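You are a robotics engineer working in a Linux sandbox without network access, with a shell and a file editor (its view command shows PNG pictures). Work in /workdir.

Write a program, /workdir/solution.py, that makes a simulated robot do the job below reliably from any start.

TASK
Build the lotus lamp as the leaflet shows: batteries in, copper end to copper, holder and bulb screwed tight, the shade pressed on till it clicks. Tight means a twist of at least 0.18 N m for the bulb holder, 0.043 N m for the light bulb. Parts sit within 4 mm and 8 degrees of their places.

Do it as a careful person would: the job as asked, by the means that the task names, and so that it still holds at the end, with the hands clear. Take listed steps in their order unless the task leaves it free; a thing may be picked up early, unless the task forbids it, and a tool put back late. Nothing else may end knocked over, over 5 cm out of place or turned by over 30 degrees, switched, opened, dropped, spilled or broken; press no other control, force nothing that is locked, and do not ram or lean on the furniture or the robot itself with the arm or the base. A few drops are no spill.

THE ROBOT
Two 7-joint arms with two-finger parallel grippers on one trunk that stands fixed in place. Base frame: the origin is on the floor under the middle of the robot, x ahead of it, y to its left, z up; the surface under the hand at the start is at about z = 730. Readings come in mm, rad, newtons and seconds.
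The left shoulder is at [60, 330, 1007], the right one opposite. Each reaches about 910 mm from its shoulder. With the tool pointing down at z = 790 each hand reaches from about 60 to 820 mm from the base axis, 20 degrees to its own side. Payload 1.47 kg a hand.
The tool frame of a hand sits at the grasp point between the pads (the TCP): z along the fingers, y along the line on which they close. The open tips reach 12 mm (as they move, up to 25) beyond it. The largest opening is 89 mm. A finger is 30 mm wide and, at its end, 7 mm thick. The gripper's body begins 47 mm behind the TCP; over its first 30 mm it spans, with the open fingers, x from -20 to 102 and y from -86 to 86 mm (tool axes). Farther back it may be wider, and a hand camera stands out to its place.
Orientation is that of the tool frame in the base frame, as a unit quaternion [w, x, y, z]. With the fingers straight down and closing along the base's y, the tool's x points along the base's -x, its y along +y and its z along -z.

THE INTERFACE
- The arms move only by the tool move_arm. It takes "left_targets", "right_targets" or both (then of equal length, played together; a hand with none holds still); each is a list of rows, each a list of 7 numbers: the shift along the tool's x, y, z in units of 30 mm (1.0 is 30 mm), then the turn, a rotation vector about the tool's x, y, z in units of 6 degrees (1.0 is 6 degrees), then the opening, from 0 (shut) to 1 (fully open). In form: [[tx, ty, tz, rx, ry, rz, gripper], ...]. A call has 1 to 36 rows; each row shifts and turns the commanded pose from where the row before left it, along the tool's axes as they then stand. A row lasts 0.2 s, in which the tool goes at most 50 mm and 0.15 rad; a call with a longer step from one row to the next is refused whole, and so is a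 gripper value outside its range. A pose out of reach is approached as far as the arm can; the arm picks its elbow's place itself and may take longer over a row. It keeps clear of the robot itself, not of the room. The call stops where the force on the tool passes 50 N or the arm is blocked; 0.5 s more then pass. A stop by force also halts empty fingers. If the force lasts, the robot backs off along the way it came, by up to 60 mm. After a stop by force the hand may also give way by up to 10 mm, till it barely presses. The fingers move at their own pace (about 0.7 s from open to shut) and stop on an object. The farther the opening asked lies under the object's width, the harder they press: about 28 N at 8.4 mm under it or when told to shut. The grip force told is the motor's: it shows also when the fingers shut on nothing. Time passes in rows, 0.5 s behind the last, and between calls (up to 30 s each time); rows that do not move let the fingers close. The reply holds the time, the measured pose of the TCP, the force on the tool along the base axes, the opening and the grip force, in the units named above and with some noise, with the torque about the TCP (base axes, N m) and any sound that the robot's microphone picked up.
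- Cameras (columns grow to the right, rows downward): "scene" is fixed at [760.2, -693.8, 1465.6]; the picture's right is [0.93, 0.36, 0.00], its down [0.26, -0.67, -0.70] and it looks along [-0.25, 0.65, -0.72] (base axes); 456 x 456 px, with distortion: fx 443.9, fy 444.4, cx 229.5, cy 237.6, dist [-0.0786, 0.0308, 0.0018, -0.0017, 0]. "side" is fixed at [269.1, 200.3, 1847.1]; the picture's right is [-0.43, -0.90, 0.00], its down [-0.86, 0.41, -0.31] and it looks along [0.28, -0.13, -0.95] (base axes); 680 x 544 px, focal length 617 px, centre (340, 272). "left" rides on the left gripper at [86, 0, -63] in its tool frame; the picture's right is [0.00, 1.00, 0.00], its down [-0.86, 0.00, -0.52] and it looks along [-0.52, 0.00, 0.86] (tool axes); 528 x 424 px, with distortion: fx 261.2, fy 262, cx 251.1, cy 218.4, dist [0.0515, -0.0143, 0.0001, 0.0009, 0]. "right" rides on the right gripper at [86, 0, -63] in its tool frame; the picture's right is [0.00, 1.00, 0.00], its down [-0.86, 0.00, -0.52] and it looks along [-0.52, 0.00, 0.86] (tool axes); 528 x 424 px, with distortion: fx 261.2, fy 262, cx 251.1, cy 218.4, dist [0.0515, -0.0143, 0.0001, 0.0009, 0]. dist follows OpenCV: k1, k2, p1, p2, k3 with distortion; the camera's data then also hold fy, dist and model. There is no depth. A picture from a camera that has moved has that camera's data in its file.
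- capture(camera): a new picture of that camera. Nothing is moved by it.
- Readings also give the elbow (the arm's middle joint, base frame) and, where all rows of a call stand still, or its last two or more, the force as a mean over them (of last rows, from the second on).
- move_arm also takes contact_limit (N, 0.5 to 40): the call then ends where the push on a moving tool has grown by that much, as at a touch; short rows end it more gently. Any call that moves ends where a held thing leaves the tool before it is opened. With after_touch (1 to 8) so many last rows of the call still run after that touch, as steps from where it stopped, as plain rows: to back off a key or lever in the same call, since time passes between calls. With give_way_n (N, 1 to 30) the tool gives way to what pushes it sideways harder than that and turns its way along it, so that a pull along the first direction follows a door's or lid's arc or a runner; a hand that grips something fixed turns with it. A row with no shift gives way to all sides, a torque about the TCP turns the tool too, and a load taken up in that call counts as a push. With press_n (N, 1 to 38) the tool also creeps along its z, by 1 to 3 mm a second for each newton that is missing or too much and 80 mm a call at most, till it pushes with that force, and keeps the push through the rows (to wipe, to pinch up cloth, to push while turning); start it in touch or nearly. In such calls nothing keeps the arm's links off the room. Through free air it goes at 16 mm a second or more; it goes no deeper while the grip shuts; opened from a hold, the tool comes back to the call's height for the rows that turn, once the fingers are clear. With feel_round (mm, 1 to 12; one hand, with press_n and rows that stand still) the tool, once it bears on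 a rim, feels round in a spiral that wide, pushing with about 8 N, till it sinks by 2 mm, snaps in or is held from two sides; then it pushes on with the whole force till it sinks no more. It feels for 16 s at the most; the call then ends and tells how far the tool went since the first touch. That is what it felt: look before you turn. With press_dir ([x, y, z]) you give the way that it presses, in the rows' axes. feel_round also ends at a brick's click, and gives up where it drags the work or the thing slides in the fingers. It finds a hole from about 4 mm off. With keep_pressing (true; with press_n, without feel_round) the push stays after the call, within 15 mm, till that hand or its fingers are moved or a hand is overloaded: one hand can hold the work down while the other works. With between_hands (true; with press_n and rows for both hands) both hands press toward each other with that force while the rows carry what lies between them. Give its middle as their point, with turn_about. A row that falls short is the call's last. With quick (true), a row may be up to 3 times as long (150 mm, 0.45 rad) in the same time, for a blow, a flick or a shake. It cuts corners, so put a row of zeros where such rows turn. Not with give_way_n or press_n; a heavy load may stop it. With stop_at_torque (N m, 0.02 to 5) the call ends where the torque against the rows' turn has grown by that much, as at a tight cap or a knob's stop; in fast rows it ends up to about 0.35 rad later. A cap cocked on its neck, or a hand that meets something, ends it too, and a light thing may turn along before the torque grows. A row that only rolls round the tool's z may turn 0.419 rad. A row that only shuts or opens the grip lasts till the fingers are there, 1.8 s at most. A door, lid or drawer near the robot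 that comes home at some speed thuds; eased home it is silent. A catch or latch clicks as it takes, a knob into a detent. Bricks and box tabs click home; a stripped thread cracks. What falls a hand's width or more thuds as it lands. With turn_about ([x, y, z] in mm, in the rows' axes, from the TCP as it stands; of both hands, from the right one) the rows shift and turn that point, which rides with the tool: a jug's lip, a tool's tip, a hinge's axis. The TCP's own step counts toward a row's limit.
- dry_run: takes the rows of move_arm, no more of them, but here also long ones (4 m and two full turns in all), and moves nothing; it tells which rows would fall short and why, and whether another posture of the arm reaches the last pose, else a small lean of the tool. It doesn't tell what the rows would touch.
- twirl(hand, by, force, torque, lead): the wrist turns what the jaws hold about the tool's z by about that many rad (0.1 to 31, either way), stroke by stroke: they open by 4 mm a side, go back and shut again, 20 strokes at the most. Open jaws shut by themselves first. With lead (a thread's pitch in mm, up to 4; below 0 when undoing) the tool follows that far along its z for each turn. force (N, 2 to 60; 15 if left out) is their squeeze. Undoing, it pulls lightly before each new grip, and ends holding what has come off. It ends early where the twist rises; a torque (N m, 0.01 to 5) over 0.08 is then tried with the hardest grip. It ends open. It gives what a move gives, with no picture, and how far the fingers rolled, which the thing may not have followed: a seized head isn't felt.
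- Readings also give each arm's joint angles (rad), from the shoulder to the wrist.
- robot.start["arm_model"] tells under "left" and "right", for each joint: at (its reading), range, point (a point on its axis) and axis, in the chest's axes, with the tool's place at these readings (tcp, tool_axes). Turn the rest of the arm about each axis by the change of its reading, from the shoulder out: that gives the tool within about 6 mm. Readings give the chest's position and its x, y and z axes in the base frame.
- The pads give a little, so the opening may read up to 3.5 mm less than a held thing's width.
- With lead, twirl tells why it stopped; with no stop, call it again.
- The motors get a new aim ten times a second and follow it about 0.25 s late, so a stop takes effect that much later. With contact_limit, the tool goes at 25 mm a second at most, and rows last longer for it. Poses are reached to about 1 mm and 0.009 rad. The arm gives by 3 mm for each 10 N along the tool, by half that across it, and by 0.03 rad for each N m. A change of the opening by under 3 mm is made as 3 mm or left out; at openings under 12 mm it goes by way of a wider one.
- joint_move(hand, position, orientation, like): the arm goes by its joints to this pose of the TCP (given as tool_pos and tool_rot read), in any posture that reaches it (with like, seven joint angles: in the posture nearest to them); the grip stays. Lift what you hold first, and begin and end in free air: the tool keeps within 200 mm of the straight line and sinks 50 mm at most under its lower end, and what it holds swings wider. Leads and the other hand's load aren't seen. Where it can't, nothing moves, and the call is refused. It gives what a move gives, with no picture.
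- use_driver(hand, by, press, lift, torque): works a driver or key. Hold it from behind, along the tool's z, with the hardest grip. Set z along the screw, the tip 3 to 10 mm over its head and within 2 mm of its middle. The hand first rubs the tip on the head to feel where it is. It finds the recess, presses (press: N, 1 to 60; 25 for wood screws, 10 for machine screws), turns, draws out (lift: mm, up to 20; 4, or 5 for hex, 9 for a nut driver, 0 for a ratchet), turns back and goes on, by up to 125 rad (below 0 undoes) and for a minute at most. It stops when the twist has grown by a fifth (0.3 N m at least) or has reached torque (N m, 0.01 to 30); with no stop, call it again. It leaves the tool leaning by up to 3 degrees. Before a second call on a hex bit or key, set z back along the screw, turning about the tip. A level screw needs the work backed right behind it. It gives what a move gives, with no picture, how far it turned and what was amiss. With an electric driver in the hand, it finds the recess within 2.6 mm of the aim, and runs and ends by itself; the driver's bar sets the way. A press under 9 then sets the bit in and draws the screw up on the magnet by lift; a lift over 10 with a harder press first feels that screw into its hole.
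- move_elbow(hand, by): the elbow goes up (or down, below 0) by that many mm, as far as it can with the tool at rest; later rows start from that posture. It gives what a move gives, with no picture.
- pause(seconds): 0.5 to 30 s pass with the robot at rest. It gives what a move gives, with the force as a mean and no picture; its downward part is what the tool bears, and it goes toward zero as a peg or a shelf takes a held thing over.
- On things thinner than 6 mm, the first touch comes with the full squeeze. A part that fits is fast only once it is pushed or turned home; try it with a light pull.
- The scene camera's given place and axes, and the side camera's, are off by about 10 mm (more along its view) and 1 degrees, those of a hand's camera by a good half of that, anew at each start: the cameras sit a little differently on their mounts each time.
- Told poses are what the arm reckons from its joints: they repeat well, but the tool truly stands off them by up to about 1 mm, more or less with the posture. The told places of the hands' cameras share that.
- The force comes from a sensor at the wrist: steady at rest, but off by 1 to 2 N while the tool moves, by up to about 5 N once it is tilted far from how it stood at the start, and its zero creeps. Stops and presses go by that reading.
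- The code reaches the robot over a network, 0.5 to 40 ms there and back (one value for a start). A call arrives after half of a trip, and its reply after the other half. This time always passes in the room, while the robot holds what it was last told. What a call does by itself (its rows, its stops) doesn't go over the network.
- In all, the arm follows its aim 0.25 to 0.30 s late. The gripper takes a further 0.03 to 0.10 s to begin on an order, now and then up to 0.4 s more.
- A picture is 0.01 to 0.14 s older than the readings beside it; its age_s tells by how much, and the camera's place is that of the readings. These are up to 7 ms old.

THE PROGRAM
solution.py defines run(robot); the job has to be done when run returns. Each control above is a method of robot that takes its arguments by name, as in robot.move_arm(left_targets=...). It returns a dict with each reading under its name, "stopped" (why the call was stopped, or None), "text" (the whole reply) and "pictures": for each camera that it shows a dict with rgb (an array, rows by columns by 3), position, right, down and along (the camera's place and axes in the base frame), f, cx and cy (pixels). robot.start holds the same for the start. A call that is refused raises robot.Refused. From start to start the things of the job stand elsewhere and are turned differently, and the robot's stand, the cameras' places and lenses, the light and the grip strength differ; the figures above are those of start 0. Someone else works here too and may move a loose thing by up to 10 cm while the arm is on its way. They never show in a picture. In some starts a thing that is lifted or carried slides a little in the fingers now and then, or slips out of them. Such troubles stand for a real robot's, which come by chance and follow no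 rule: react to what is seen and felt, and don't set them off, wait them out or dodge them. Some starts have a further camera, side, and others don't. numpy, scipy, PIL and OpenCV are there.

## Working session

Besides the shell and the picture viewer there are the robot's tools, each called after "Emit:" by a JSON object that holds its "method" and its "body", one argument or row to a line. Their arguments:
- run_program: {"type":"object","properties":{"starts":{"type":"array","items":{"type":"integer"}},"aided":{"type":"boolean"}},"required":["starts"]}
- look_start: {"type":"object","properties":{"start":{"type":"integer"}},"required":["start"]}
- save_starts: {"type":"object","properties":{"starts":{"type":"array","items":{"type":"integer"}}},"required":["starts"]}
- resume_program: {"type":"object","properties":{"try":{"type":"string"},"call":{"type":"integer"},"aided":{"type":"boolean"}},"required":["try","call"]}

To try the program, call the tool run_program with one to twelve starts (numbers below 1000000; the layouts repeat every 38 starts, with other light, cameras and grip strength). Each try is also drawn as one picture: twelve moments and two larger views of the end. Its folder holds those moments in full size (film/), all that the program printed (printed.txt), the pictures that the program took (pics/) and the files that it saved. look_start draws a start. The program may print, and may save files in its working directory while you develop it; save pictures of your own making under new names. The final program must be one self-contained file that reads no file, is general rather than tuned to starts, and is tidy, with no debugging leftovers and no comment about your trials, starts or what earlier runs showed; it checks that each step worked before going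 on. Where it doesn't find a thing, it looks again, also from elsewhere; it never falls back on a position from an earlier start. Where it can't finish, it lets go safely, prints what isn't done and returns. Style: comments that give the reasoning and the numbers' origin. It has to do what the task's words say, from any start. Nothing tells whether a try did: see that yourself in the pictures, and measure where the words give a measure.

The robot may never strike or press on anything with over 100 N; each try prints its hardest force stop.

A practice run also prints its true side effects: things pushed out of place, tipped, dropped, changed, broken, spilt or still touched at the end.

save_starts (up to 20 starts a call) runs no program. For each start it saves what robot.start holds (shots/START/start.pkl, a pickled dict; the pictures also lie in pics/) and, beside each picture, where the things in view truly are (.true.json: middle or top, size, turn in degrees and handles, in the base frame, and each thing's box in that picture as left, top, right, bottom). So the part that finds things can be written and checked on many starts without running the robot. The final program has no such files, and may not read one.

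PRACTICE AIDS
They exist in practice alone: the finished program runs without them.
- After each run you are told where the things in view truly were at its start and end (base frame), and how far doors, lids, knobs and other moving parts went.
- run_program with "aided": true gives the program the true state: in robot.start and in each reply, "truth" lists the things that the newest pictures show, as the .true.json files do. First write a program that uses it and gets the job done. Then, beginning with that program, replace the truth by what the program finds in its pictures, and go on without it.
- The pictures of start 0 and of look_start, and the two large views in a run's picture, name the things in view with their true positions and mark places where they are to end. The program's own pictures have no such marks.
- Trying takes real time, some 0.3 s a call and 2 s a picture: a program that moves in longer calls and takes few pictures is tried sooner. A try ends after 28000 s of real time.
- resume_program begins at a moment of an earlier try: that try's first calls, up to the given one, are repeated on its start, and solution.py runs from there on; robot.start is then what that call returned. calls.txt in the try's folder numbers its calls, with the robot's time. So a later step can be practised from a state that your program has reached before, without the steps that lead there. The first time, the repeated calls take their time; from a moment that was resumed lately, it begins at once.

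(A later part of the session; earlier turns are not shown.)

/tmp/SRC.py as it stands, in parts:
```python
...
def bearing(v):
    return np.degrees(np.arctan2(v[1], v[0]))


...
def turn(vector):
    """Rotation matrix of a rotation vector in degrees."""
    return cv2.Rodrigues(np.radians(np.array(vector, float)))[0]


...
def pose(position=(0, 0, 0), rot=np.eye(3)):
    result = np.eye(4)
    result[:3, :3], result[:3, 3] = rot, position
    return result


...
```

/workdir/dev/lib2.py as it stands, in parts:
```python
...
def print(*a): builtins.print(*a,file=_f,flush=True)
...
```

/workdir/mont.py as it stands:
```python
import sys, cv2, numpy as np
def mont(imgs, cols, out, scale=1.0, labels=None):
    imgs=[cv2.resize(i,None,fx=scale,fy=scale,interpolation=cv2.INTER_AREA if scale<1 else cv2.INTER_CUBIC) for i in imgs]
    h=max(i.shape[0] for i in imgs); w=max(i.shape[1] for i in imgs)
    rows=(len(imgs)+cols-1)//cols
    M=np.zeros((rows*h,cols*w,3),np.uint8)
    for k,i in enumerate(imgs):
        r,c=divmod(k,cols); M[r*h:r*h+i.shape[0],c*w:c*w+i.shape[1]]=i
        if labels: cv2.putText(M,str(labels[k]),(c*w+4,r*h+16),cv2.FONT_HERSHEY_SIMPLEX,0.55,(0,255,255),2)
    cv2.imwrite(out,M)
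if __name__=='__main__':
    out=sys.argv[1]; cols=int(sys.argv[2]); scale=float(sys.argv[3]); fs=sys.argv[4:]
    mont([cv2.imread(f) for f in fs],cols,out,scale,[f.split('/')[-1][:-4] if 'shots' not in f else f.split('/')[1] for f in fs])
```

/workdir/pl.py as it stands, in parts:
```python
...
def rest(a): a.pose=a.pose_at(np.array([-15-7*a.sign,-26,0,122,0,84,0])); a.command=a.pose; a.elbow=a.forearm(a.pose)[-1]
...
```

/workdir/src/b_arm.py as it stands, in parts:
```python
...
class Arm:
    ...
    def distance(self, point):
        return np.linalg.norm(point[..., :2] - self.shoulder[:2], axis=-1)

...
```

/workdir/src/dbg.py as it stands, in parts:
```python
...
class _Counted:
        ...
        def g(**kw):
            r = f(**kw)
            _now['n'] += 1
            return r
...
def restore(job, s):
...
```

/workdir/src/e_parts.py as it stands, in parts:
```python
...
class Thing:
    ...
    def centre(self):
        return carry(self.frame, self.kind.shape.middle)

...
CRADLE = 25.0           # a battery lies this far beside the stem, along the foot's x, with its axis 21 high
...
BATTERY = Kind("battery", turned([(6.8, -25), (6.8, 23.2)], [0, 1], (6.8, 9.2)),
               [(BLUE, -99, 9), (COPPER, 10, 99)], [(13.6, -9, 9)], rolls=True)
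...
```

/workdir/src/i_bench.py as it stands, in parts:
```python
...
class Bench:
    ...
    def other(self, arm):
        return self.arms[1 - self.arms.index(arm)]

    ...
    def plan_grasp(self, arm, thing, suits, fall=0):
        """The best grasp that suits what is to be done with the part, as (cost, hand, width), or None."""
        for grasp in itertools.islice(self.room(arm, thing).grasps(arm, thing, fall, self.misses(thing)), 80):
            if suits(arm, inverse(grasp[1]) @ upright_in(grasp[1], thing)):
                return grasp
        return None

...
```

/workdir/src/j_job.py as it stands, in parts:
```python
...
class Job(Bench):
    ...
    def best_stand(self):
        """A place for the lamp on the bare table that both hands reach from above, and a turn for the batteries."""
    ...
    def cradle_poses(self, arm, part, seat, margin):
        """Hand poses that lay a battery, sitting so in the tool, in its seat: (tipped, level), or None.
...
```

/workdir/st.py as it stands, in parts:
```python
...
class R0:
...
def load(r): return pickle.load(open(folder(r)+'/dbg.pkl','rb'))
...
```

```bash
cd /workdir && cat src/j_job.py; cat src/dbg.py
```

```text
# ---------------------------------------------------------------- the steps of the job

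class Job(Bench):
    def steps(self):
        """The leaflet's steps in their order, each as its name, a method and that method's arguments."""
        steps = [("the first battery", self.insert_battery, 1), ("the second battery", self.insert_battery, -1)]
        for kind, seat, yaw in STACK:
            steps.append((f"the {kind.name} at {seat} mm", self.put_on, kind, seat, yaw))
            # The torques asked lie 40 % over those that count as tight; the pitches were measured.
            if kind is HOLDER:
                steps.append(("tightening the bulb holder", self.tighten, kind, seat, 1.25, 0.25))
            if kind is BULB:
                steps.append(("tightening the light bulb", self.tighten, kind, seat, 2.8, 0.06))
        return steps + [("pressing the shade home", self.press_shade)]

    # ---- the lamp's place

    def best_stand(self):
        """A place for the lamp on the bare table that both hands reach from above, and a turn for the batteries."""
        grid, here = self.map.grid, self.lamp.frame[:3, 3]
        parts = self.map.distances(self.map.footprint(np.vstack([thing.cloud for thing in self.loose] + [grid[0, :1]])))
        # Each part needs a hand that reaches both it and the lamp. A hand that only watches stands 100 mm nearer.
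        reach = np.max([arm.distance(grid) for arm in self.arms], axis=0) - 100
        for thing in (thing for thing in self.loose if thing.kind is not STAND):
            able = [self.nearest(thing.centre)] + [arm for arm in self.arms if arm.distance(thing.centre) < 600]
            reach = np.maximum(reach, np.min([arm.distance(grid) for arm in able], axis=0))
        # Straight down and above the stem, a hand reaches 660 mm; beside the lamp it needs 170 mm to work.
        cost = 0.4 * np.maximum(reach - 560, 0) + 5 * np.maximum(reach - 645, 0) + 0.3 * np.maximum(170 - parts, 0)
        cost += 0.5 * np.maximum(430 - grid[..., 0], 0)
        for place, _ in self.missed:
            cost += np.maximum(170 - np.linalg.norm(grid - place, axis=2), 0)
        for space, least in ((parts, 72), (self.map.distances(self.map.boards), 64),
                             (self.map.distances(~self.map.table), 85)):
            cost += 20 * np.maximum(least - space, 0)
        flat = self.lamp.frame[2, 3] < TABLE + 1
        spot = here
        if not flat or cost[self.map.cells(here)] > cost.min() + (40 if self.lamp.count(BATTERY) else 15):
            # It is carried just above the boards, so its way must not lead nearer to a part than it stands.
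            least = min(64, parts[self.map.cells(here)] - 3)
            spots = grid.reshape(-1, 3)[np.argsort(cost, axis=None)[:6000]]
            spot = next((s for s in spots if parts[self.map.cells(np.linspace(here, s, 40))].min() > least), here)
            spot = spot if not flat or np.linalg.norm((spot - here)[:2]) > 12 else here
        yaw = bearing(self.lamp.frame[:3, 0])
        if self.lamp.count(BATTERY) < 2:
            # With the cradles across the nearer arm's line, that hand can lean along them from either end.
            off = wrap(self.nearest(spot).heading(spot) + 90 - yaw, 180)
            yaw += off if abs(off) > 20 or spot is not here else 0
        return pose([*spot[:2], TABLE], turn(UP * yaw))

    def stand_lamp(self):
        """Moves the lamp to its best place, if it is not there, by its stem or else by the bulb holder."""
        goal = self.best_stand()
        say("  stand", self.lamp.frame[:3, 3], round(bearing(self.lamp.frame[:3, 0])), "->", goal[:3, 3], round(bearing(goal[:3, 0])))  # DBG
        if np.allclose(goal, self.lamp.frame, atol=0.05, rtol=0):
            return
        arm = self.nearest(self.lamp.frame[:3, 3])
        self.measure_lamp(arm)
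        goal = self.best_stand()
        handle = next((part for part in self.lamp.parts if part.kind is HOLDER), self.lamp.parts[1])
        rest = np.vstack([part.cloud for part in self.lamp.parts if part is not handle])
        room = self.room(arm, lamp=carry(self.lamp.frame, rest))
        for _, hand, width in room.grasps(arm, Thing(handle.kind, self.lamp.frame @ handle.frame)):
            end = goal @ inverse(self.lamp.frame) @ hand
            if abs(hand[:3, 1] @ self.lamp.frame[:3, 2]) < 0.02 and arm.strain(end) < 5:
                break
        else:
            return print("There is no way to grip the lamp, so it stays where it is.")
        say("    grasp", arm.side, hand[:3, 3], hand[:3, 2], round(arm.roll(hand)), round(arm.roll(end)))  # DBG
        self.travel(arm, arm.drawn_in(shifted(hand, UP * 45)), width + 20, [hand, end])
        if self.lamp.locate([arm.look()], 5) > 5:
            raise Trouble("the lamp has been moved")
        if arm.touch(hand, 4):
            raise Trouble("the fingers met something above the lamp")
        arm.fingers(0)
        say("    gap", arm.gap)  # DBG
        if abs(arm.gap - width) > 4:
            raise Trouble("the fingers did not close on the lamp")
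        try:
            # The arm sags 4 mm under the lamp's 12 N, which leaves 4 mm above the boards.
            arm.move(shifted(hand, UP * 14), step=5, free=False)
            say("    lifted", arm.force, arm.pose[:3, 3])  # DBG
            arm.move(shifted(end, UP * 14), step=8, free=False)
        finally:
            arm.touch(shifted(arm.command, UP * (end[2, 3] - arm.command[2, 3])), 16, 2)
            self.lamp.frame = arm.command @ inverse(end) @ goal
            self.lamp.frame = pose([*self.lamp.frame[:2, 3], TABLE], turn(UP * bearing(self.lamp.frame[:3, 0])))
            self.let_go(arm, 20)
            self.rise(arm)

    # ---- batteries

    def cradle_poses(self, arm, part, seat, margin):
        """Hand poses that lay a battery, sitting so in the tool, in its seat: (tipped, level), or None.

        The hand is rolled about the battery, as little as it takes to keep the margin from the stem.
        """
        room, boxes, axis = self.room(arm), gripper_boxes(14), seat[:3, 2]
        stem, across = carry(self.lamp.frame, STEM.cloud), np.cross(axis, UP)
        flat_end = carry(seat, -25 * UP)
        tip = pose(flat_end, turn(9 * across)) @ pose(-flat_end)
        hands = [seat @ pose(rot=turn(UP * spin)) @ inverse(part) for spin in range(0, 360, 3)]
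        hands = [hand for hand in hands if hand[2, 2] < 0 and abs(hand[2, 1]) < 0.4]
        for hand in sorted(hands, key=lambda hand: abs(hand[2, 1])):
            both = [shifted(tip @ hand, UP * 8), shifted(hand, UP * 3)]
            easy = arm.strain(hand) < 15 and arm.stretch(shifted(hand, UP * 25 - 40 * unit(hand[:3, 2] * [1, 1, 0]))) < 636
            if easy and all(box_distance(each, boxes, stem) > margin and room.headroom(each, boxes) > 0
                            and room.clearance(arm, each, boxes[6:]) > margin + 1 for each in both):
                return tip @ hand, hand
        return None

    def insert_battery(self, side):
        arm = self.nearest(self.lamp.frame[:3, 3])
        if self.placed is None:
            copper = self.lamp.copper_end(side, self.measure_lamp(arm))
            seat = pose([0, side * CRADLE, 21], turn([0, 90 * copper, 0]))
            arm = self.fetch(BATTERY, lambda arm, part: self.cradle_poses(arm, part, self.lamp.frame @ seat, 4.5))
            self.make_way(arm, self.lamp.frame[:3, 3])
            if not any(self.lay_battery(arm, seat) for _ in range(4)):
                raise Trouble("the battery does not go into its cradle")
            # A finger that bears on the foot would jam as it opens.
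            arm.move(shifted(arm.command, UP * 2), free=False)
            self.let_go(arm, 4.5)
            self.placed = Thing(BATTERY, seat)
            self.back_from_cradle(arm)
        seat = self.placed.frame
        views = self.look_at(arm, carry(self.lamp.frame, seat[:3, 3]), 240)
        self.lamp.locate(views)
        frame, score = best_fit(BATTERY, self.lamp.frame @ seat, views, 0.6)
        off, self.placed = inverse(self.lamp.frame @ seat) @ frame, None
        say("    SEAT battery", round(score, 2), off[:3, 3], off[:3, 2])  # DBG
        draw(BATTERY.shape, frame, views, "seat")  # DBG
        if score < 0.4:
            raise Trouble("the battery is not in its cradle")
        if np.linalg.norm(off[:3, 3]) > 3.5 or off[2, 2] < np.cos(np.radians(6)):
            self.loose.append(Thing(BATTERY, frame))
            raise Askew("the battery does not lie right in its cradle")
        self.lamp.add(BATTERY, seat)

    @staticmethod
    def back_from_cradle(arm):
        """Draws the hand out past the stem; only then may it swerve toward the shoulder."""
        back = -unit(arm.command[:3, 2] * [1, 1, 0])
        arm.move(shifted(arm.command, UP * 18), shifted(arm.command, UP * 22 + back * 28),
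                 arm.drawn_in(shifted(arm.command, UP * 45 + back * 95)), step=15)

    def lay_battery(self, arm, seat):
        """The plates leave only 1.6 mm of play, so the flat end goes in first and feels its way to its plate."""
        part = self.held[1]

        def poses():
            for margin in (4, 3, 2):
                found = self.cradle_poses(arm, part.frame, self.lamp.frame @ seat, margin)
                if found:
                    return found
            raise Trouble("the hand cannot reach the cradle with the battery")

        # The hand comes from behind, where the camera sees the foot past the fingers: first from above the stem.
        for behind, above in ((95, 235), (40, 25)):
            hand = poses()[1]
            back = -unit(hand[:3, 2] * [1, 1, 0])
            if above > 100:
                self.travel(arm, arm.drawn_in(shifted(hand, back * behind + UP * above)))
            else:
                self.travel(arm, arm.drawn_in(shifted(hand, back * 100 + UP * 50)), then=[hand])
                arm.move(shifted(hand, back * behind + UP * above), step=30)
            view = arm.look()
            self.check_grip([view])
            view.hide(self.carried().cloud)
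            moved = self.lamp.locate([view])
            draw(self.lamp, self.lamp.frame, [view], "foot")  # DBG
            if moved > 15:
                return False
        tipped, hand = poses()
        plate = -(self.lamp.frame @ seat)[:3, 2]
        arm.move(shifted(tipped, UP * 20 - plate * 4), step=15)
        if arm.touch(shifted(tipped, UP * 8 - plate * 4), 5, 2):
            say("    stopped above the cradle", arm.pose[:3, 3] - tipped[:3, 3])  # DBG
        met = arm.touch(shifted(arm.command, plate * 6.5), 4, 0.8)
        along = plate * ((arm.pose - tipped)[:3, 3] @ plate - 0.7)
        say("    slid", met, (arm.pose - tipped)[:3, 3] @ plate, arm.force)  # DBG
        arm.move(shifted(hand, along + UP * 8), step=2, free=False)
        arm.touch(shifted(hand, along - UP), 6, 1.5)
        high = (arm.pose - hand)[2, 3]
        say("    lowered", round(high, 1), arm.force, "roll", round(np.degrees(np.arcsin(hand[2, 1]))))  # DBG
        if high > 4.5:
            self.back_from_cradle(arm)
        return high <= 4.5

    # ---- the parts on the stem

    @staticmethod
    def rim(kind):
        """The height at which a part's underside meets what it goes onto: the holder's neck or the stem's top."""
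        return 249 if kind in (BULB, SHADE) else STEM_TOP

    def placing(self, arm, kind, part, seat, yaw, reserve):
        """The part's frame on the lamp, in that of its equal turns which is best for the hand, or None.

        With reserve, room is left for a part that comes to sit a little otherwise in the fingers than planned.
        """
        room, boxes = self.room(arm), gripper_boxes(kind.grips[0][0] + 4)
        watcher = hand_cloud(self.post(self.other(arm)))
        options = []
        for spin in np.arange(0, 360, kind.period or 10):
            target = pose(UP * seat, turn(UP * (yaw + spin - 90)))
            hand = self.lamp.frame @ target @ inverse(part)
            high = shifted(hand, UP * (self.lamp.top + 15 - seat))
            # With the camera's side toward the watcher, the watcher sees the part between the fingers.
            cost = arm.strain(high) + abs(wrap(split(hand[:3, :3])[1] + 90 * arm.sign)) / 15
            options.append((cost + 2 * (40 - box_distance(high, boxes, watcher)), hand, target))
        for cost, hand, target in sorted(options, key=lambda option: option[0])[:6]:
            entered = shifted(hand, UP * max(0, self.rim(kind) - 7 - seat - 6 * (kind is SHADE)))
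            if cost < (55 if reserve else 120) and box_distance(entered, boxes, self.lamp.cloud) > reserve - 0.5:
                return target
        return None

    def put_on(self, kind, seat, yaw):
        if self.placed is None:
            self.bring(kind, seat, yaw)
        self.check_seat(kind, self.placed.frame)

    def bring(self, kind, seat, yaw):
        """Fetches a part and lets it go on the lamp."""
        # An upright hand meets the stem's top with the part at 170. What slides on from there may turn as it lands.
        fall = max(0, 170 - seat) / (2 if kind.period else 4)
        arm = self.fetch(kind, lambda arm, part: self.placing(arm, kind, part, seat, yaw, True) is not None, fall)
        part = self.held[1]
        for each in self.arms:
            each.heard = ""
        # How it was taken is known better than pictures tell it, so at first only a clear slide counts.
        for least in (4.5, 4.5, 0, 0, 0):
            target = self.placing(arm, kind, part.frame, seat, yaw, False)
            if target is None:
                raise Trouble(f"the hand cannot reach the lamp with the {kind.name}")
            # It rises to the lamp's height well beside it, in case the lamp has been moved.
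            hover = shifted(self.lamp.frame @ target @ inverse(part.frame), UP * (self.lamp.top + 15 - seat))
            self.travel(arm, arm.drawn_in(shifted(hover, 130 * level(68 * arm.sign))), then=[hover])
            self.to_post(self.other(arm))
            arm.move(hover)
            views = [self.watch(), arm.look()]
            if self.find_lamp_past(views[0]) < 15:
                self.check_grip(views, least)
                if self.thread(arm, target):
                    break
        else:
            raise Trouble(f"the {kind.name} does not go onto the lamp")
        self.let_go(arm, 4.5 if kind is CROWN else 8)
        self.placed = Thing(kind, target)
        self.rise(arm)

    def find_lamp_past(self, view):
        """Follows the lamp in the watcher's picture, past the carried part; tells how far it has moved."""
        clear = view.clear.copy()
        if self.held:
            view.hide(self.carried().cloud)
        moved = self.lamp.locate([view], 1.5)
        draw(self.lamp, self.lamp.frame, [view], "watch")  # DBG
        view.clear = clear
        return moved

    def thread(self, arm, target):
        """Lowers the carried part onto the lamp as far as the hand can follow; true if it is on."""
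        part, seat = self.held[1], target[2, 3]
        hand, rim = self.lamp.frame @ target @ inverse(part.frame), self.rim(part.kind)

        def height():
            return self.carried().frame[2, 3] - self.lamp.frame[2, 3]

        boxes, lowest = gripper_boxes(arm.gap + (4.5 if part.kind is CROWN else 8)), rim - 7
        while lowest > seat - 1 and box_distance(shifted(hand, UP * (lowest - 2 - seat)), boxes, self.lamp.cloud) > 0:
            lowest -= 2
        arm.move(shifted(hand, UP * (np.flatnonzero(self.lamp.girth).max() + 5 - seat)), step=15)
        free, home = arm.force, seat + PROUD.get(part.kind, 0) + 2.5
        for goal in (max(lowest, rim - 12), lowest, lowest):
            if height() < goal + 1.5:
                continue
            stopped = arm.touch(shifted(arm.command, UP * (goal - height())), 7, 5)
            say("    going to", goal, stopped, round(height(), 1), arm.force - free)  # DBG
            if stopped and height() > home:
                before = arm.pose  # DBG
                arm.press(8, feel_round=3.5)
                say("    FELT", round(height(), 1), (arm.pose - before)[:3, 3], arm.stopped[25:80], arm.force - free)  # DBG
            if height() > rim - 3.5 or (stopped and height() < home):
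                break
            # Hand and lamp together give about 0.3 mm for each newton sideways; that much is taken off.
            arm.command = shifted(arm.command, 0.3 * (arm.force - free) * [1, 1, 0])
        # Only if the lamp still stands under the part has the way down been the stem's.
        self.find_lamp_past(self.watch())
        beside = np.linalg.norm((self.carried().frame - self.lamp.frame)[:2, 3])
        say("    down to", round(height(), 1), "beside", (self.carried().frame - self.lamp.frame)[:2, 3])  # DBG
        if height() < rim - 3.5 and beside < 6:
            return True
        self.rise(arm)
        return False

    def measure_part(self, kind, target):
        """How a part on the lamp stands, in the lamp's frame, and its agreement with both hands' pictures."""
        self.take_over(self.worker or self.nearest(self.lamp.frame[:3, 3]))
        views = [self.watch(), self.worker.look()]
        score, frame = 0.0, self.lamp.frame @ target
        guesses = [frame @ pose(rot=turn(UP * by)) for by in np.arange(0, kind.period or 1, 12)]
        guesses += [shifted(frame, UP * by) for by in np.arange(8, STEM_TOP - target[2, 3], 8)]
        for guess in guesses:
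            guess = fit(kind.shape, guess, views, 5.0, (1, 1, 4, 2, 2, 10))
            agreed = agreement(kind.shape, guess, views)
            if agreed > score + 0.08:
                score, frame = agreed, guess
            if score > (0.6 if kind.period else 0.45):
                break
        draw(kind.shape, frame, views, "seat")  # DBG
        frame = inverse(self.lamp.frame) @ frame
        say("    SEAT", kind.name, round(score, 2), (frame - target)[:3, 3], turn_vector(frame[:3, :3] @ target[:3, :3].T))  # DBG
        return frame, score

    def check_seat(self, kind, target):
        """Accepts the part within half of the 4 mm and 8 degrees allowed; else it is set right."""
        loose = PROUD.get(kind, 0)
        for tries_left in (2, 1, 0):
            frame, score = self.measure_part(kind, shifted(target, UP * loose))
            if score < 0.35:
                self.placed = None
                raise Trouble(f"the {kind.name} is not on the lamp")
            high = frame[2, 3] - target[2, 3] - loose
            turned_by = wrap(bearing(frame[:3, 0]) - bearing(target[:3, 0]), kind.period) if kind.period else 0
            if high < 2.5 + loose / 2 and abs(turned_by) < (4 if tries_left else 7):
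                self.placed = None
                return self.lamp.add(kind, target @ pose(rot=turn(UP * turned_by)))
            if tries_left:
                self.set_right(Thing(kind, self.lamp.frame @ frame), high, turned_by)
        raise Trouble(f"the {kind.name} does not sit as it should")

    def set_right(self, thing, high, turned_by):
        """Takes a part where it sits on the stem, turns it back and lowers it."""
        arm, axis = self.worker, pose(self.lamp.frame[:3, 3])
        change = shifted(axis, -UP * high) @ pose(rot=turn(-UP * turned_by)) @ inverse(axis)
        grasp = self.plan_grasp(arm, thing, lambda arm, part: arm.strain(change @ thing.frame @ inverse(part)) < 20)
        if grasp is None:
            self.take_over(self.other(arm))
            raise Askew(f"the {arm.side} hand cannot grip the {thing.kind.name} on the lamp")
        self.grip(arm, thing, *grasp[1:])
        end = change @ arm.command
        arm.move(shifted(end, UP * (high + 1)), step=3, free=False)
        arm.touch(end, 7)
        self.let_go(arm)
        self.rise(arm)

    def over_lamp(self, height, gap):
        """Brings the working hand, pointing down, above the lamp; returns its pose at that height of the TCP."""
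        self.take_over(self.worker or self.nearest(self.lamp.frame[:3, 3]))
        arm = self.worker
        for _ in range(3):
            hand = pose(carry(self.lamp.frame, UP * height), tool(arm.heading(self.lamp.frame[:3, 3])))
            above = shifted(hand, UP * (self.lamp.top + 45 - height))
            self.to_post(self.other(arm))
            self.travel(arm, above, gap, [hand])
            if self.find_lamp_past(self.watch()) < 2:
                return hand
        raise Trouble("the lamp does not stand still")

    def tighten(self, kind, seat, pitch, torque):
        width, low, _ = kind.grips[0]
        hand = self.over_lamp(seat + PROUD[kind] + low + fingertip(width), width + 12)
        arm = self.worker
        if arm.touch(hand, 4):
            raise Trouble(f"the fingers met the {kind.name}")
        # Three calls turn it twice as far as its thread is long.
        tight = any(arm.twirl(by=4.5 * PROUD[kind] / pitch, force=15, torque=torque, lead=pitch) for _ in range(3))
        self.rise(arm)
        frame = self.measure_part(kind, pose(UP * seat))[0]
        if not tight or frame[2, 3] > seat + 2.5:
            raise Trouble(f"the {kind.name} is not screwed home")

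    def press_shade(self):
        """Pushes on the shade's tip, which the nearly shut fingers straddle, till it clicks in."""
        def clicked():
            return any(sound in arm.heard for arm in self.arms for sound in ("snap", "click"))

        if clicked():
            return
        hand = self.over_lamp(STACK[-1][1] + SHADE.height + 12, 12)
        arm = self.worker
        arm.touch(hand, 4)
        # The stretched arm gives 0.3 to 0.6 mm for each newton, so steps of 2 mm reach 44 N, under the stop at 50.
        start, free = arm.command, arm.force[2]
        for depth in range(2, 32, 2):
            arm.run([shifted(start, -UP * depth)] * 2)
            say("    press", arm.pose[2, 3], arm.force, arm.heard)  # DBG
            if clicked() or arm.stopped or arm.force[2] - free > 42:
                break
        if arm.stopped:
            arm.lose_track()
        # The fingers open only once the push is off.
        arm.run([start] * 3)
        arm.lose_track()
        arm.fingers(50)
        self.rise(arm)
        self.measure_part(SHADE, pose(UP * STACK[-1][1]))  # DBG
        if not clicked():
            raise Trouble("the shade has not clicked")


def run(robot):
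    job = Job(robot)
    failing = (Trouble, robot.Refused, ValueError, IndexError, cv2.error)      # the last three from senseless pictures
    steps, fresh, failures = job.steps(), False, 0
    steps, fresh = resume(job, steps)  # DBG
    while steps and failures < 5:
        name, step, *arguments = steps[0]
        say("==", name, "at", clock())  # DBG
        try:
            if not fresh:
                job.clear_hands()
                job.survey()
                # A part that is not yet checked, screwed or pressed home must not be shaken or lifted by.
                if job.placed is None and step in (job.insert_battery, job.put_on):
                    job.stand_lamp()
                fresh = True
            snap(job, name, len(steps))  # DBG
            step(*arguments)
            steps, failures, job.missed = steps[1:], 0, []
        except failing as trouble:
            print(f"At {name}: {trouble}.")
            say("!! TROUBLE", trouble, where())  # DBG
            snap(job, "TROUBLE " + str(trouble))  # DBG
            if enough(): return  # DBG
            fresh, failures = isinstance(trouble, Askew), failures + 1
    try:
        job.clear_hands()
    except failing as trouble:
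        print(f"At the end: {trouble}.")
    print("Not done: " + ", ".join(step[0] for step in steps) + "." if steps else "The lamp is built.")


import builtins, pickle, time, traceback, os
MAX_TROUBLES = 9
def enough():
    _now['k'] += 1
    return _now['k'] >= MAX_TROUBLES
_log = open('log.txt', 'a')
np.set_printoptions(precision=2, suppress=True, linewidth=200)
def say(*a): builtins.print(*a, file=_log, flush=True)
_now = {'clock': 0, 'n': 0, 't0': time.time(), 'crops': [], 'k': 0}
def clock(): return '%.0f s, call %d, real %.0f' % (_now['clock'], _now['n'], time.time() - _now['t0'])
def where(): return [f'{f.name}:{f.lineno}' for f in traceback.extract_tb(__import__('sys').exc_info()[2])][1:]
_read = Arm.read
def read(self, reply):
    _read(self, reply); _now['clock'] = reply.get('clock', 0)
    self.text = ' | '.join(l for l in reply.get('text', '').split('\n') if not any(k in l for k in ('tool_', 'elbow', 'joint', 'chest', 'finger_', 'wrist_', 'clock', 'mean force')))
    if 'heard' in reply.get('text', '') or (self.stopped and not any(k in self.stopped for k in ('as much as was asked','it sank','torque asked'))): say('    HEARD', self.text, self.force, self.pose[:3, 3])
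Arm.read = read
_shots = []
def look(self):
    pic = self.robot.capture(camera=self.side)["pictures"][self.side]
    view = View(pic, self); view.number = len(_shots)
    _shots.append(dict(side=self.side, pose=self.pose, gap=self.gap, mount=self.mount, pic={k: (cv2.imencode('.png', np.asarray(v, np.uint8))[1] if k == 'rgb' else v) for k, v in pic.items()}))
    return view
Arm.look = look
_fits = []
def draw(shape, frame, views, label):
    _fits.append((label, frame, [(v.number, v.eye) for v in views]))
    for v in views:
        pts = carry(frame, shape.edges(carry(inverse(frame), v.eye))[0])
        if not len(pts): continue
        uv = v.project(pts); lo, hi = np.clip(uv.min(0), 0, 528), np.clip(uv.max(0), 0, 528); c = (lo + hi) / 2; h = (hi - lo).max() * .6 + 6; S = 100 / h
        M = np.array([[S, 0, 100 - S * c[0]], [0, S, 100 - S * c[1]]]); im = cv2.warpAffine(v.rgb[..., ::-1].copy(), M, (200, 200), flags=cv2.INTER_CUBIC)
        im = (255 * (im / 255.) ** .8).astype(np.uint8)
        for q in uv[v.shows(pts)]: cv2.circle(im, tuple(int(a * 8) for a in M @ [*q, 1]), 3, (0, 0, 255), -1, cv2.LINE_AA, 3)
        cv2.putText(im, '%d %s' % (v.number, label), (2, 12), cv2.FONT_HERSHEY_SIMPLEX, .42, (0, 255, 255), 1)
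        _now['crops'].append(im)
def dump():
    pickle.dump(dict(shots=_shots, fits=_fits, crops=[cv2.imencode('.jpg', c)[1] for c in _now['crops']]), open('dbg.pkl', 'wb'))
class _Counted:
    def __init__(s, r): s._r = r
    def __getattr__(s, k):
        f = getattr(s._r, k)
        if k in ('start', 'Refused'): return f
        def g(**kw):
            r = f(**kw)
            _now['n'] += 1
            return r
        return g
_run = run
def run(robot):
    try: _run(_Counted(robot))
    finally: say('end', clock()); dump()
_states = []
def _kinds(): return {k.name: k for k in globals().values() if isinstance(k, Kind)}
def snap(job, label, left=None):
    T = lambda t: (t.kind.name, t.frame.copy())
    if job.map is None: return
    _states.append(dict(label=label, call=_now['n'], left=left, lamp=job.lamp.frame.copy(), parts=[T(p) for p in job.lamp.parts[2:]], loose=[T(t) for t in job.loose],
        leaflet=job.leaflet, boards=np.packbits(job.map.boards), table=np.packbits(job.map.table), worker=job.worker and job.worker.side, placed=job.placed and T(job.placed), missed=list(job.missed), refuted=list(job.refuted), skew=job.skew,
        held=job.held and (job.held[0].side, T(job.held[1])), origin=job.origin and T(job.origin),
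        arms=[{k: getattr(a, k) for k in ('mount', 'pose', 'command', 'adrift', 'opening', 'gap', 'joints', 'squeeze', 'force', 'elbow', 'heard')} for a in job.arms]))
def restore(job, s):
    K = _kinds(); T = lambda t: Thing(K[t[0]], np.array(t[1]))
    job.lamp = Lamp(np.array(s['lamp']))
    for n, f in s['parts']: job.lamp.add(K[n], np.array(f))
    job.loose, job.leaflet, job.skew = [T(t) for t in s['loose']], s['leaflet'], s['skew']
    m = job.map = Map.__new__(Map)
    x, y = np.meshgrid(np.arange(180, 960, CELL), np.arange(-640, 820, CELL), indexing="ij"); m.grid = np.dstack([x, y, np.full(x.shape, TABLE + 15)])
    m.boards, m.table = (np.unpackbits(s[k])[:x.size].reshape(x.shape) > 0 for k in ('boards', 'table')); m.free = m.table.copy()
    A = {a.side: a for a in job.arms}
    for a, d in zip(job.arms, s['arms']): a.__dict__.update(d)
    job.placed = T(s['placed']) if isinstance(s.get('placed'), tuple) else None; job.missed, job.refuted = list(s.get('missed', [])), list(s.get('refuted', []))
    job.worker = A.get(s['worker']); job.held = s['held'] and (A[s['held'][0]], T(s['held'][1])); job.origin = s['origin'] and T(s['origin'])
def dump():
    pickle.dump(dict(shots=_shots, fits=_fits, states=_states, crops=[cv2.imencode('.jpg', c)[1] for c in _now['crops']]), open('dbg.pkl', 'wb'))
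def resume(job, steps):
    if '_RESUME' not in globals(): return steps, False
    import base64, zlib
    s = pickle.loads(zlib.decompress(base64.b64decode(_RESUME))); restore(job, s); _now['n'] = s['call']
    return steps[len(steps) - s['left']:], True
```

```bash
cd /workdir && cat sv.py pl.py st.py lg.sh; ls tmp/sv | head -80
```

```text
"""offline survey of saved picture sets -> tmp/sv/<run>.pkl"""
from st import *
import st
def survey_of(S):
    j=Job(R0); it=iter(S)
    def look(arm):
        s=next(it); arm.pose,arm.gap=s['pose'],s['gap']; return View(s['pic'],arm)
    for a in j.arms:
        a.rest=lambda *x:None; a.move=lambda *x,**k:None; a.look=(lambda a=a:look(a))
    j.survey()
    for a in j.arms: a.pose=a.pose_at(np.array([-15-7*a.sign,-26,0,122,0,84,0])); a.command=a.pose; a.elbow=a.forearm(a.pose)[-1]
    snap(j,'survey',21); return _s[-1]
_s=st._states
if __name__=='__main__':
    os.makedirs('tmp/sv',exist_ok=True); st.say=lambda *a:None
    for r in sys.argv[1:]:
        f=folder(r)
        if os.path.exists(f+'/dbg.pkl'):
            S=load(r)['shots'][:16]
            for s in S: s['pic']['rgb']=cv2.imdecode(s['pic']['rgb'],1)
        else: S=pickle.load(open(f+'/shots.pkl','rb'))[:16]
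        t0=time.time(); s=survey_of(S); n=int(f.split('start')[1])
        pickle.dump(s,open(f'tmp/sv/{n%38:02d}.pkl','wb')); print(r,n%38,len(s['loose']),'%.0f s'%(time.time()-t0),flush=True)
"""offline plan of a whole job on saved surveys"""
from st import *
import st
st.say=lambda *a:None
st.W1=float(os.environ.get('W1',.3)); M=float(os.environ.get('M',3.5))
def rest(a): a.pose=a.pose_at(np.array([-15-7*a.sign,-26,0,122,0,84,0])); a.command=a.pose; a.elbow=a.forearm(a.pose)[-1]
def put(a,p): a.pose=a.command=p; a.elbow=a.forearm(p)[-1]
def plan(f,stand_only=False):
    j=Job(R0); restore(j,pickle.load(open(f,'rb'))); g=j.best_stand(); j.lamp.frame=g
    d=sorted((round(np.linalg.norm((t.centre-g[:3,3])[:2])),t.kind.name[:10]) for t in j.loose)[:2]
    out=[f[-6:-4],str(g[:2,3].round()),'reach %.0f'%max(a.distance(g[:3,3]) for a in j.arms),str(d)]
    if stand_only: return print(*out)
    for name,step,*args in j.steps():
        if 'ing the' in name: continue
        if os.environ.get('BAT') and 'battery' not in name: break
        g=j.lamp.frame
        if 'battery' in name:
            kind=BATTERY; fall=0; side=args[0]; seat=pose([0,side*CRADLE,21],turn([0,-90*side,0])); suits=lambda arm,part:j.cradle_poses(arm,part,j.lamp.frame@seat,M)
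        else:
            kind,h,yaw=args; fall=max(0,170-h)/(2 if kind.period else 4); suits=lambda arm,part:j.placing(arm,kind,part,h,yaw,True) is not None; seat=pose(UP*h,turn(UP*(yaw-90)))
        th=min((t for t in j.loose if t.kind is kind),key=lambda t:np.linalg.norm(t.centre-g[:3,3])); best=None; first=j.nearest(g[:3,3] if kind is BATTERY else th.centre)
        for arm in (first,j.other(first)):
            o=j.other(arm)
            rest(o) if kind is BATTERY or (th.centre[1]-g[1,3])*o.sign>20 else put(o,j.post(o))
            screen=j.lamp.cloud[j.lamp.body[:,2]>45]
            gr=j.plan_grasp(arm,th,suits,fall)
            if gr and (best is None or gr[0]+12<best[0][0]): best=(gr,arm,j.room(arm).viewpoints(arm,th.centre,165+kind.radius/2,screen))
            if gr and gr[0]<=30: break
        if best is None: out.append(f'| {name[4:]}:NOGRASP')
        else:
            gr,arm,v=best; part=inverse(gr[1])@upright_in(gr[1],th); lean='%.0f'%np.degrees(np.arctan2(part[0,2],-part[2,2]))
            if v is None or gr[0]>45: out.append(f"| {name[4:]}:{'NOVIEW ' if v is None else ''}{arm.side[0]}{'%.0f/'%gr[0]+lean}")
        j.loose.remove(th); j.lamp.add(kind,seat)
    print(*out,flush=True)
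if __name__=='__main__':
    for f in sorted(glob.glob('tmp/sv/*.pkl'))[int(sys.argv[1])::int(sys.argv[2])]: plan(f,len(sys.argv)>3)
"""offline access to a run's debug dump"""
import os,glob,pickle,types,builtins,sys
os.chdir('/workdir')
src=''.join(open(f).read() for f in sorted(glob.glob('/workdir/src/[a-z]_*.py')))+open('/workdir/src/dbg.py').read().replace("open('log.txt', 'a')","__import__('sys').stdout")
open('/tmp/SRC.py','w').write(src)
exec(compile(src,'/tmp/SRC.py','exec'))
from mont import mont
class R0:
    start=pickle.load(open('/workdir/shots/0/start.pkl','rb'))
    class Refused(Exception): pass
def folder(r): return sorted(glob.glob(f'/workdir/runs/{r}*'))[-1]
def load(r): return pickle.load(open(folder(r)+'/dbg.pkl','rb'))
def job_of(D,i=-1):
    j=Job(R0); restore(j,D['states'][i]); return j
def view_of(D,n,eye=None):
    s=D['shots'][n]; pic=dict(s['pic']); pic['rgb']=cv2.imdecode(pic['rgb'],1)
    v=View(pic,types.SimpleNamespace(pose=s['pose'],gap=s['gap'],mount=s['mount'])); v.number=n
    if eye is not None: v.eye=eye
    return v
#!/bin/bash
# lg.sh [run prefix] : log of the newest (or named) run without the survey's list
d=$(ls -d /workdir/runs/${1}* | tail -1); echo $d; grep -v '^   [a-z]' $d/log.txt | cut -c1-${W:-190}
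00.pkl
01.pkl
02.pkl
04.pkl
05.pkl
08.pkl
09.pkl
13.pkl
23.pkl
25.pkl
26.pkl
27.pkl
28.pkl
33.pkl
37.pkl
```

```bash
cd /workdir && (python sv.py 035_start121 035_start120 035_start124 035_start125 & python sv.py 035_start126 035_start128 035_start129 035_start122; wait) 2>&1 | tail -20; (M=4.5 python pl.py 0 2 > tmp/pl0.txt & M=4.5 python pl.py 1 2 > tmp/pl1.txt; wait); cat tmp/pl0.txt tmp/pl1.txt | sort
```

```text
035_start121 7 19 34 s
035_start126 12 19 37 s
035_start120 6 19 29 s
035_start128 14 19 31 s
035_start124 10 19 26 s
035_start129 15 19 24 s
035_start125 11 19 42 s
035_start122 8 19 46 s
Still running in the background as job /tmp/bash_jobs.1000/53c14f275f9c (pid 8763).
```

```bash
cd /workdir && cat tmp/pl0.txt tmp/pl1.txt | sort
```

```text
00 [436.  76.] reach 553 [(189, 'bulb holde'), (192, 'stamen cro')]
01 [484. 126.] reach 623 [(126, 'battery'), (139, 'stamen cro')] | leaf pair at 98 mm:r70/60
02 [434. 104.] reach 573 [(98, 'stem sleev'), (111, 'battery')]
04 [442. 150.] reach 614 [(130, 'light bulb'), (199, 'battery')] | leaf pair at 70 mm:l50/-0
05 [532.  80.] reach 625 [(158, 'battery'), (162, 'stem sleev')] | leaf pair at 70 mm:r62/-40
06 [486. 114.] reach 615 [(123, 'stem sleev'), (127, 'spacer')] | stem sleeve at 54 mm:r46/90 | leaf pair at 98 mm:r64/60
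07 [486.  66.] reach 582 [(152, 'stem sleev'), (167, 'stamen cro')] | leaf pair at 70 mm:r55/-40 | leaf pair at 98 mm:r60/-40
08 [436.  86.] reach 561 [(87, 'stem sleev'), (105, 'battery')] | leaf pair at 70 mm:l53/0
09 [427.  52.] reach 529 [(122, 'stamen cro'), (131, 'stem sleev')]
10 [484. 134.] reach 629 [(121, 'battery'), (186, 'battery')] | second battery:NOGRASP | leaf pair at 98 mm:r73/60
11 [484.  62.] reach 577 [(117, 'spacer'), (120, 'light bulb')]
12 [434. 134.] reach 596 [(89, 'stem sleev'), (103, 'battery')]
13 [484.  98.] reach 602 [(175, 'battery'), (190, 'stamen cro')] | leaf pair at 98 mm:r63/60
14 [482. 140.] reach 632 [(129, 'light bulb'), (133, 'stamen cro')]
15 [494.  22.] reach 559 [(161, 'battery'), (169, 'stamen cro')]
23 [498. 132.] reach 637 [(95, 'light bulb'), (103, 'battery')] | leaf pair at 98 mm:r69/60
25 [430.  90.] reach 560 [(158, 'battery'), (174, 'stamen cro')]
26 [492.  10.] reach 550 [(124, 'stem sleev'), (127, 'spacer')]
27 [532.  28.] reach 592 [(95, 'stem sleev'), (101, 'stem sleev')]
28 [430.  92.] reach 561 [(139, 'stem sleev'), (148, 'battery')]
33 [486. 106.] reach 610 [(115, 'light bulb'), (139, 'spacer')]
37 [494. -22.] reach 559 [(139, 'spacer'), (139, 'stem sleev')] | second battery:r76/-42 | leaf pair at 98 mm:r64/60 | light bulb at 236 mm:r50/-30
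```

```bash
cd /workdir && cat > t40.py <<'E'
from st import *
import st
from pl import rest, put
for n in ('10','37'):
    j=Job(R0); restore(j,pickle.load(open(f'tmp/sv/{n}.pkl','rb'))); print('lamp',j.lamp.frame[:3,3], bearing(j.lamp.frame[:3,0])); g=j.best_stand(); j.lamp.frame=g
    print(g[:3,3],bearing(g[:3,0]))
    for t in j.loose: print(t.kind.name,t.centre.round(),t.frame[:3,2].round(2),[round(a.distance(t.centre)) for a in j.arms])
    for th in [t for t in j.loose if t.kind is BATTERY]:
      for side in (1,-1):
        for copper in (1,-1):
          seat=pose([0,side*CRADLE,21],turn([0,90*copper,0]))
          for M in (4.5,3.5):
            out=[]
            for arm in j.arms:
                rest(j.other(arm))
                gr=j.plan_grasp(arm,th,lambda arm,part:j.cradle_poses(arm,part,j.lamp.frame@seat,M))
                out.append(gr and round(gr[0]))
            print(th.centre.round(),side,copper,M,out)
E
timeout 550 python t40.py
```

```text
lamp [668.62 198.84 730.  ] -8.388178144661033
[484. 134. 730.] 65.19059162454047
foot cover [ 723. -214.  755.] [-0.   -0.01  1.  ] [858, 673]
large petal tier [711. 593. 743.] [-0.01  0.02  1.  ] [702, 1130]
medium petal tier [742. 417. 744.] [0.   0.01 1.  ] [687, 1012]
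leaf pair [641.  30. 740.] [-0.02 -0.01  1.  ] [654, 684]
leaf pair [750. -31. 740.] [0.06 0.03 1.  ] [779, 752]
calyx [530. 484. 742.] [-0.04  0.02  1.  ] [495, 940]
shade [ 552. -287.  751.] [-0.02 -0.87 -0.49] [789, 494]
battery [504. -51. 741.] [0.99 0.12 0.01] [585, 524]
battery [497.  14. 741.] [0.99 0.11 0.04] [539, 556]
bulb holder [ 434. -260.  745.] [0.04 0.01 1.  ] [699, 381]
stamen crown [481. 357. 741.] [ 0.   -0.01  1.  ] [422, 806]
stem sleeve [ 616. -255.  742.] [0.04 0.03 1.  ] [807, 561]
stem sleeve [ 575. -181.  739.] [-0.02 -0.01 -1.  ] [725, 536]
stem sleeve [ 428. -146.  735.] [0.03 0.03 1.  ] [602, 411]
small petal tier [460. 640. 744.] [-0.  0.  1.] [506, 1049]
light bulb [ 542. -113.  747.] [ 0.15 -0.99  0.02] [654, 529]
spacer [457. 502. 740.] [-0.13  0.01 -0.99] [433, 922]
spacer [574. 409. 741.] [-0.13  0.18 -0.98] [520, 900]
wooden ring [ 514. -143.  738.] [0.06 0.08 1.  ] [655, 491]
[504. -51. 741.] 1 1 4.5 [None, None]
[504. -51. 741.] 1 1 3.5 [None, None]
[504. -51. 741.] 1 -1 4.5 [None, None]
[504. -51. 741.] 1 -1 3.5 [None, None]
[504. -51. 741.] -1 1 4.5 [None, None]
[504. -51. 741.] -1 1 3.5 [None, None]
[504. -51. 741.] -1 -1 4.5 [None, None]
[504. -51. 741.] -1 -1 3.5 [None, None]
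[497.  14. 741.] 1 1 4.5 [39, 40]
[497.  14. 741.] 1 1 3.5 [39, 40]
[497.  14. 741.] 1 -1 4.5 [39, None]
[497.  14. 741.] 1 -1 3.5 [39, None]
[497.  14. 741.] -1 1 4.5 [39, 40]
[497.  14. 741.] -1 1 3.5 [39, 40]
[497.  14. 741.] -1 -1 4.5 [39, None]
[497.  14. 741.] -1 -1 3.5 [39, None]
lamp [625.18  19.46 730.  ] 8.183563225022967
[494. -22. 730.] -54.63753811293094
foot cover [ 718. -353.  756.] [-0.  0.  1.] [949, 659]
large petal tier [673. 428. 742.] [0.   0.01 1.  ] [621, 975]
medium petal tier [758. 222. 742.] [-0.    0.01  1.  ] [706, 890]
leaf pair [ 646. -189.  739.] [ 0.07 -0.    1.  ] [783, 603]
leaf pair [ 766. -157.  738.] [0.41 0.01 0.91] [858, 727]
calyx [596. 256. 742.] [-0.01 -0.02  1.  ] [541, 794]
shade [ 466. -273.  758.] [ 0.97  0.17 -0.17] [727, 410]
battery [ 489. -170.  742.] [ 1.   -0.01  0.02] [658, 458]
battery [ 489. -234.  743.] [ 1.   -0.02  0.02] [709, 440]
bulb holder [ 591. -402.  753.] [0.   0.03 1.  ] [905, 536]
stamen crown [616. 165. 741.] [0.   0.03 1.  ] [580, 744]
stem sleeve [ 457. -370.  745.] [-0.06 -0.07 -1.  ] [805, 399]
stem sleeve [ 425. -185.  737.] [-0.06  0.02 -1.  ] [632, 393]
stem sleeve [ 428. -144.  737.] [ 0.04 -0.01  1.  ] [600, 412]
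small petal tier [496. 434. 743.] [-0.01  0.    1.  ] [448, 880]
light bulb [ 528. -501.  741.] [-0.99  0.13 -0.04] [954, 498]
spacer [467. 287. 740.] [-0.08 -0.04 -1.  ] [409, 739]
spacer [490. 117. 738.] [ 0.12 -0.68  0.73] [480, 620]
wooden ring [ 490. -325.  742.] [-0.01 -0.03  1.  ] [783, 430]
[ 489. -170.  742.] 1 1 4.5 [15, 27]
[ 489. -170.  742.] 1 1 3.5 [14, 23]
[ 489. -170.  742.] 1 -1 4.5 [None, 27]
[ 489. -170.  742.] 1 -1 3.5 [None, 23]
[ 489. -170.  742.] -1 1 4.5 [15, 27]
[ 489. -170.  742.] -1 1 3.5 [14, 23]
[ 489. -170.  742.] -1 -1 4.5 [None, 27]
[ 489. -170.  742.] -1 -1 3.5 [None, 23]
[ 489. -234.  743.] 1 1 4.5 [None, 80]
[ 489. -234.  743.] 1 1 3.5 [None, 76]
[ 489. -234.  743.] 1 -1 4.5 [None, 76]
[ 489. -234.  743.] 1 -1 3.5 [None, 76]
[ 489. -234.  743.] -1 1 4.5 [None, 76]
[ 489. -234.  743.] -1 1 3.5 [None, 76]
[ 489. -234.  743.] -1 -1 4.5 [None, 80]
[ 489. -234.  743.] -1 -1 3.5 [None, 76]
```

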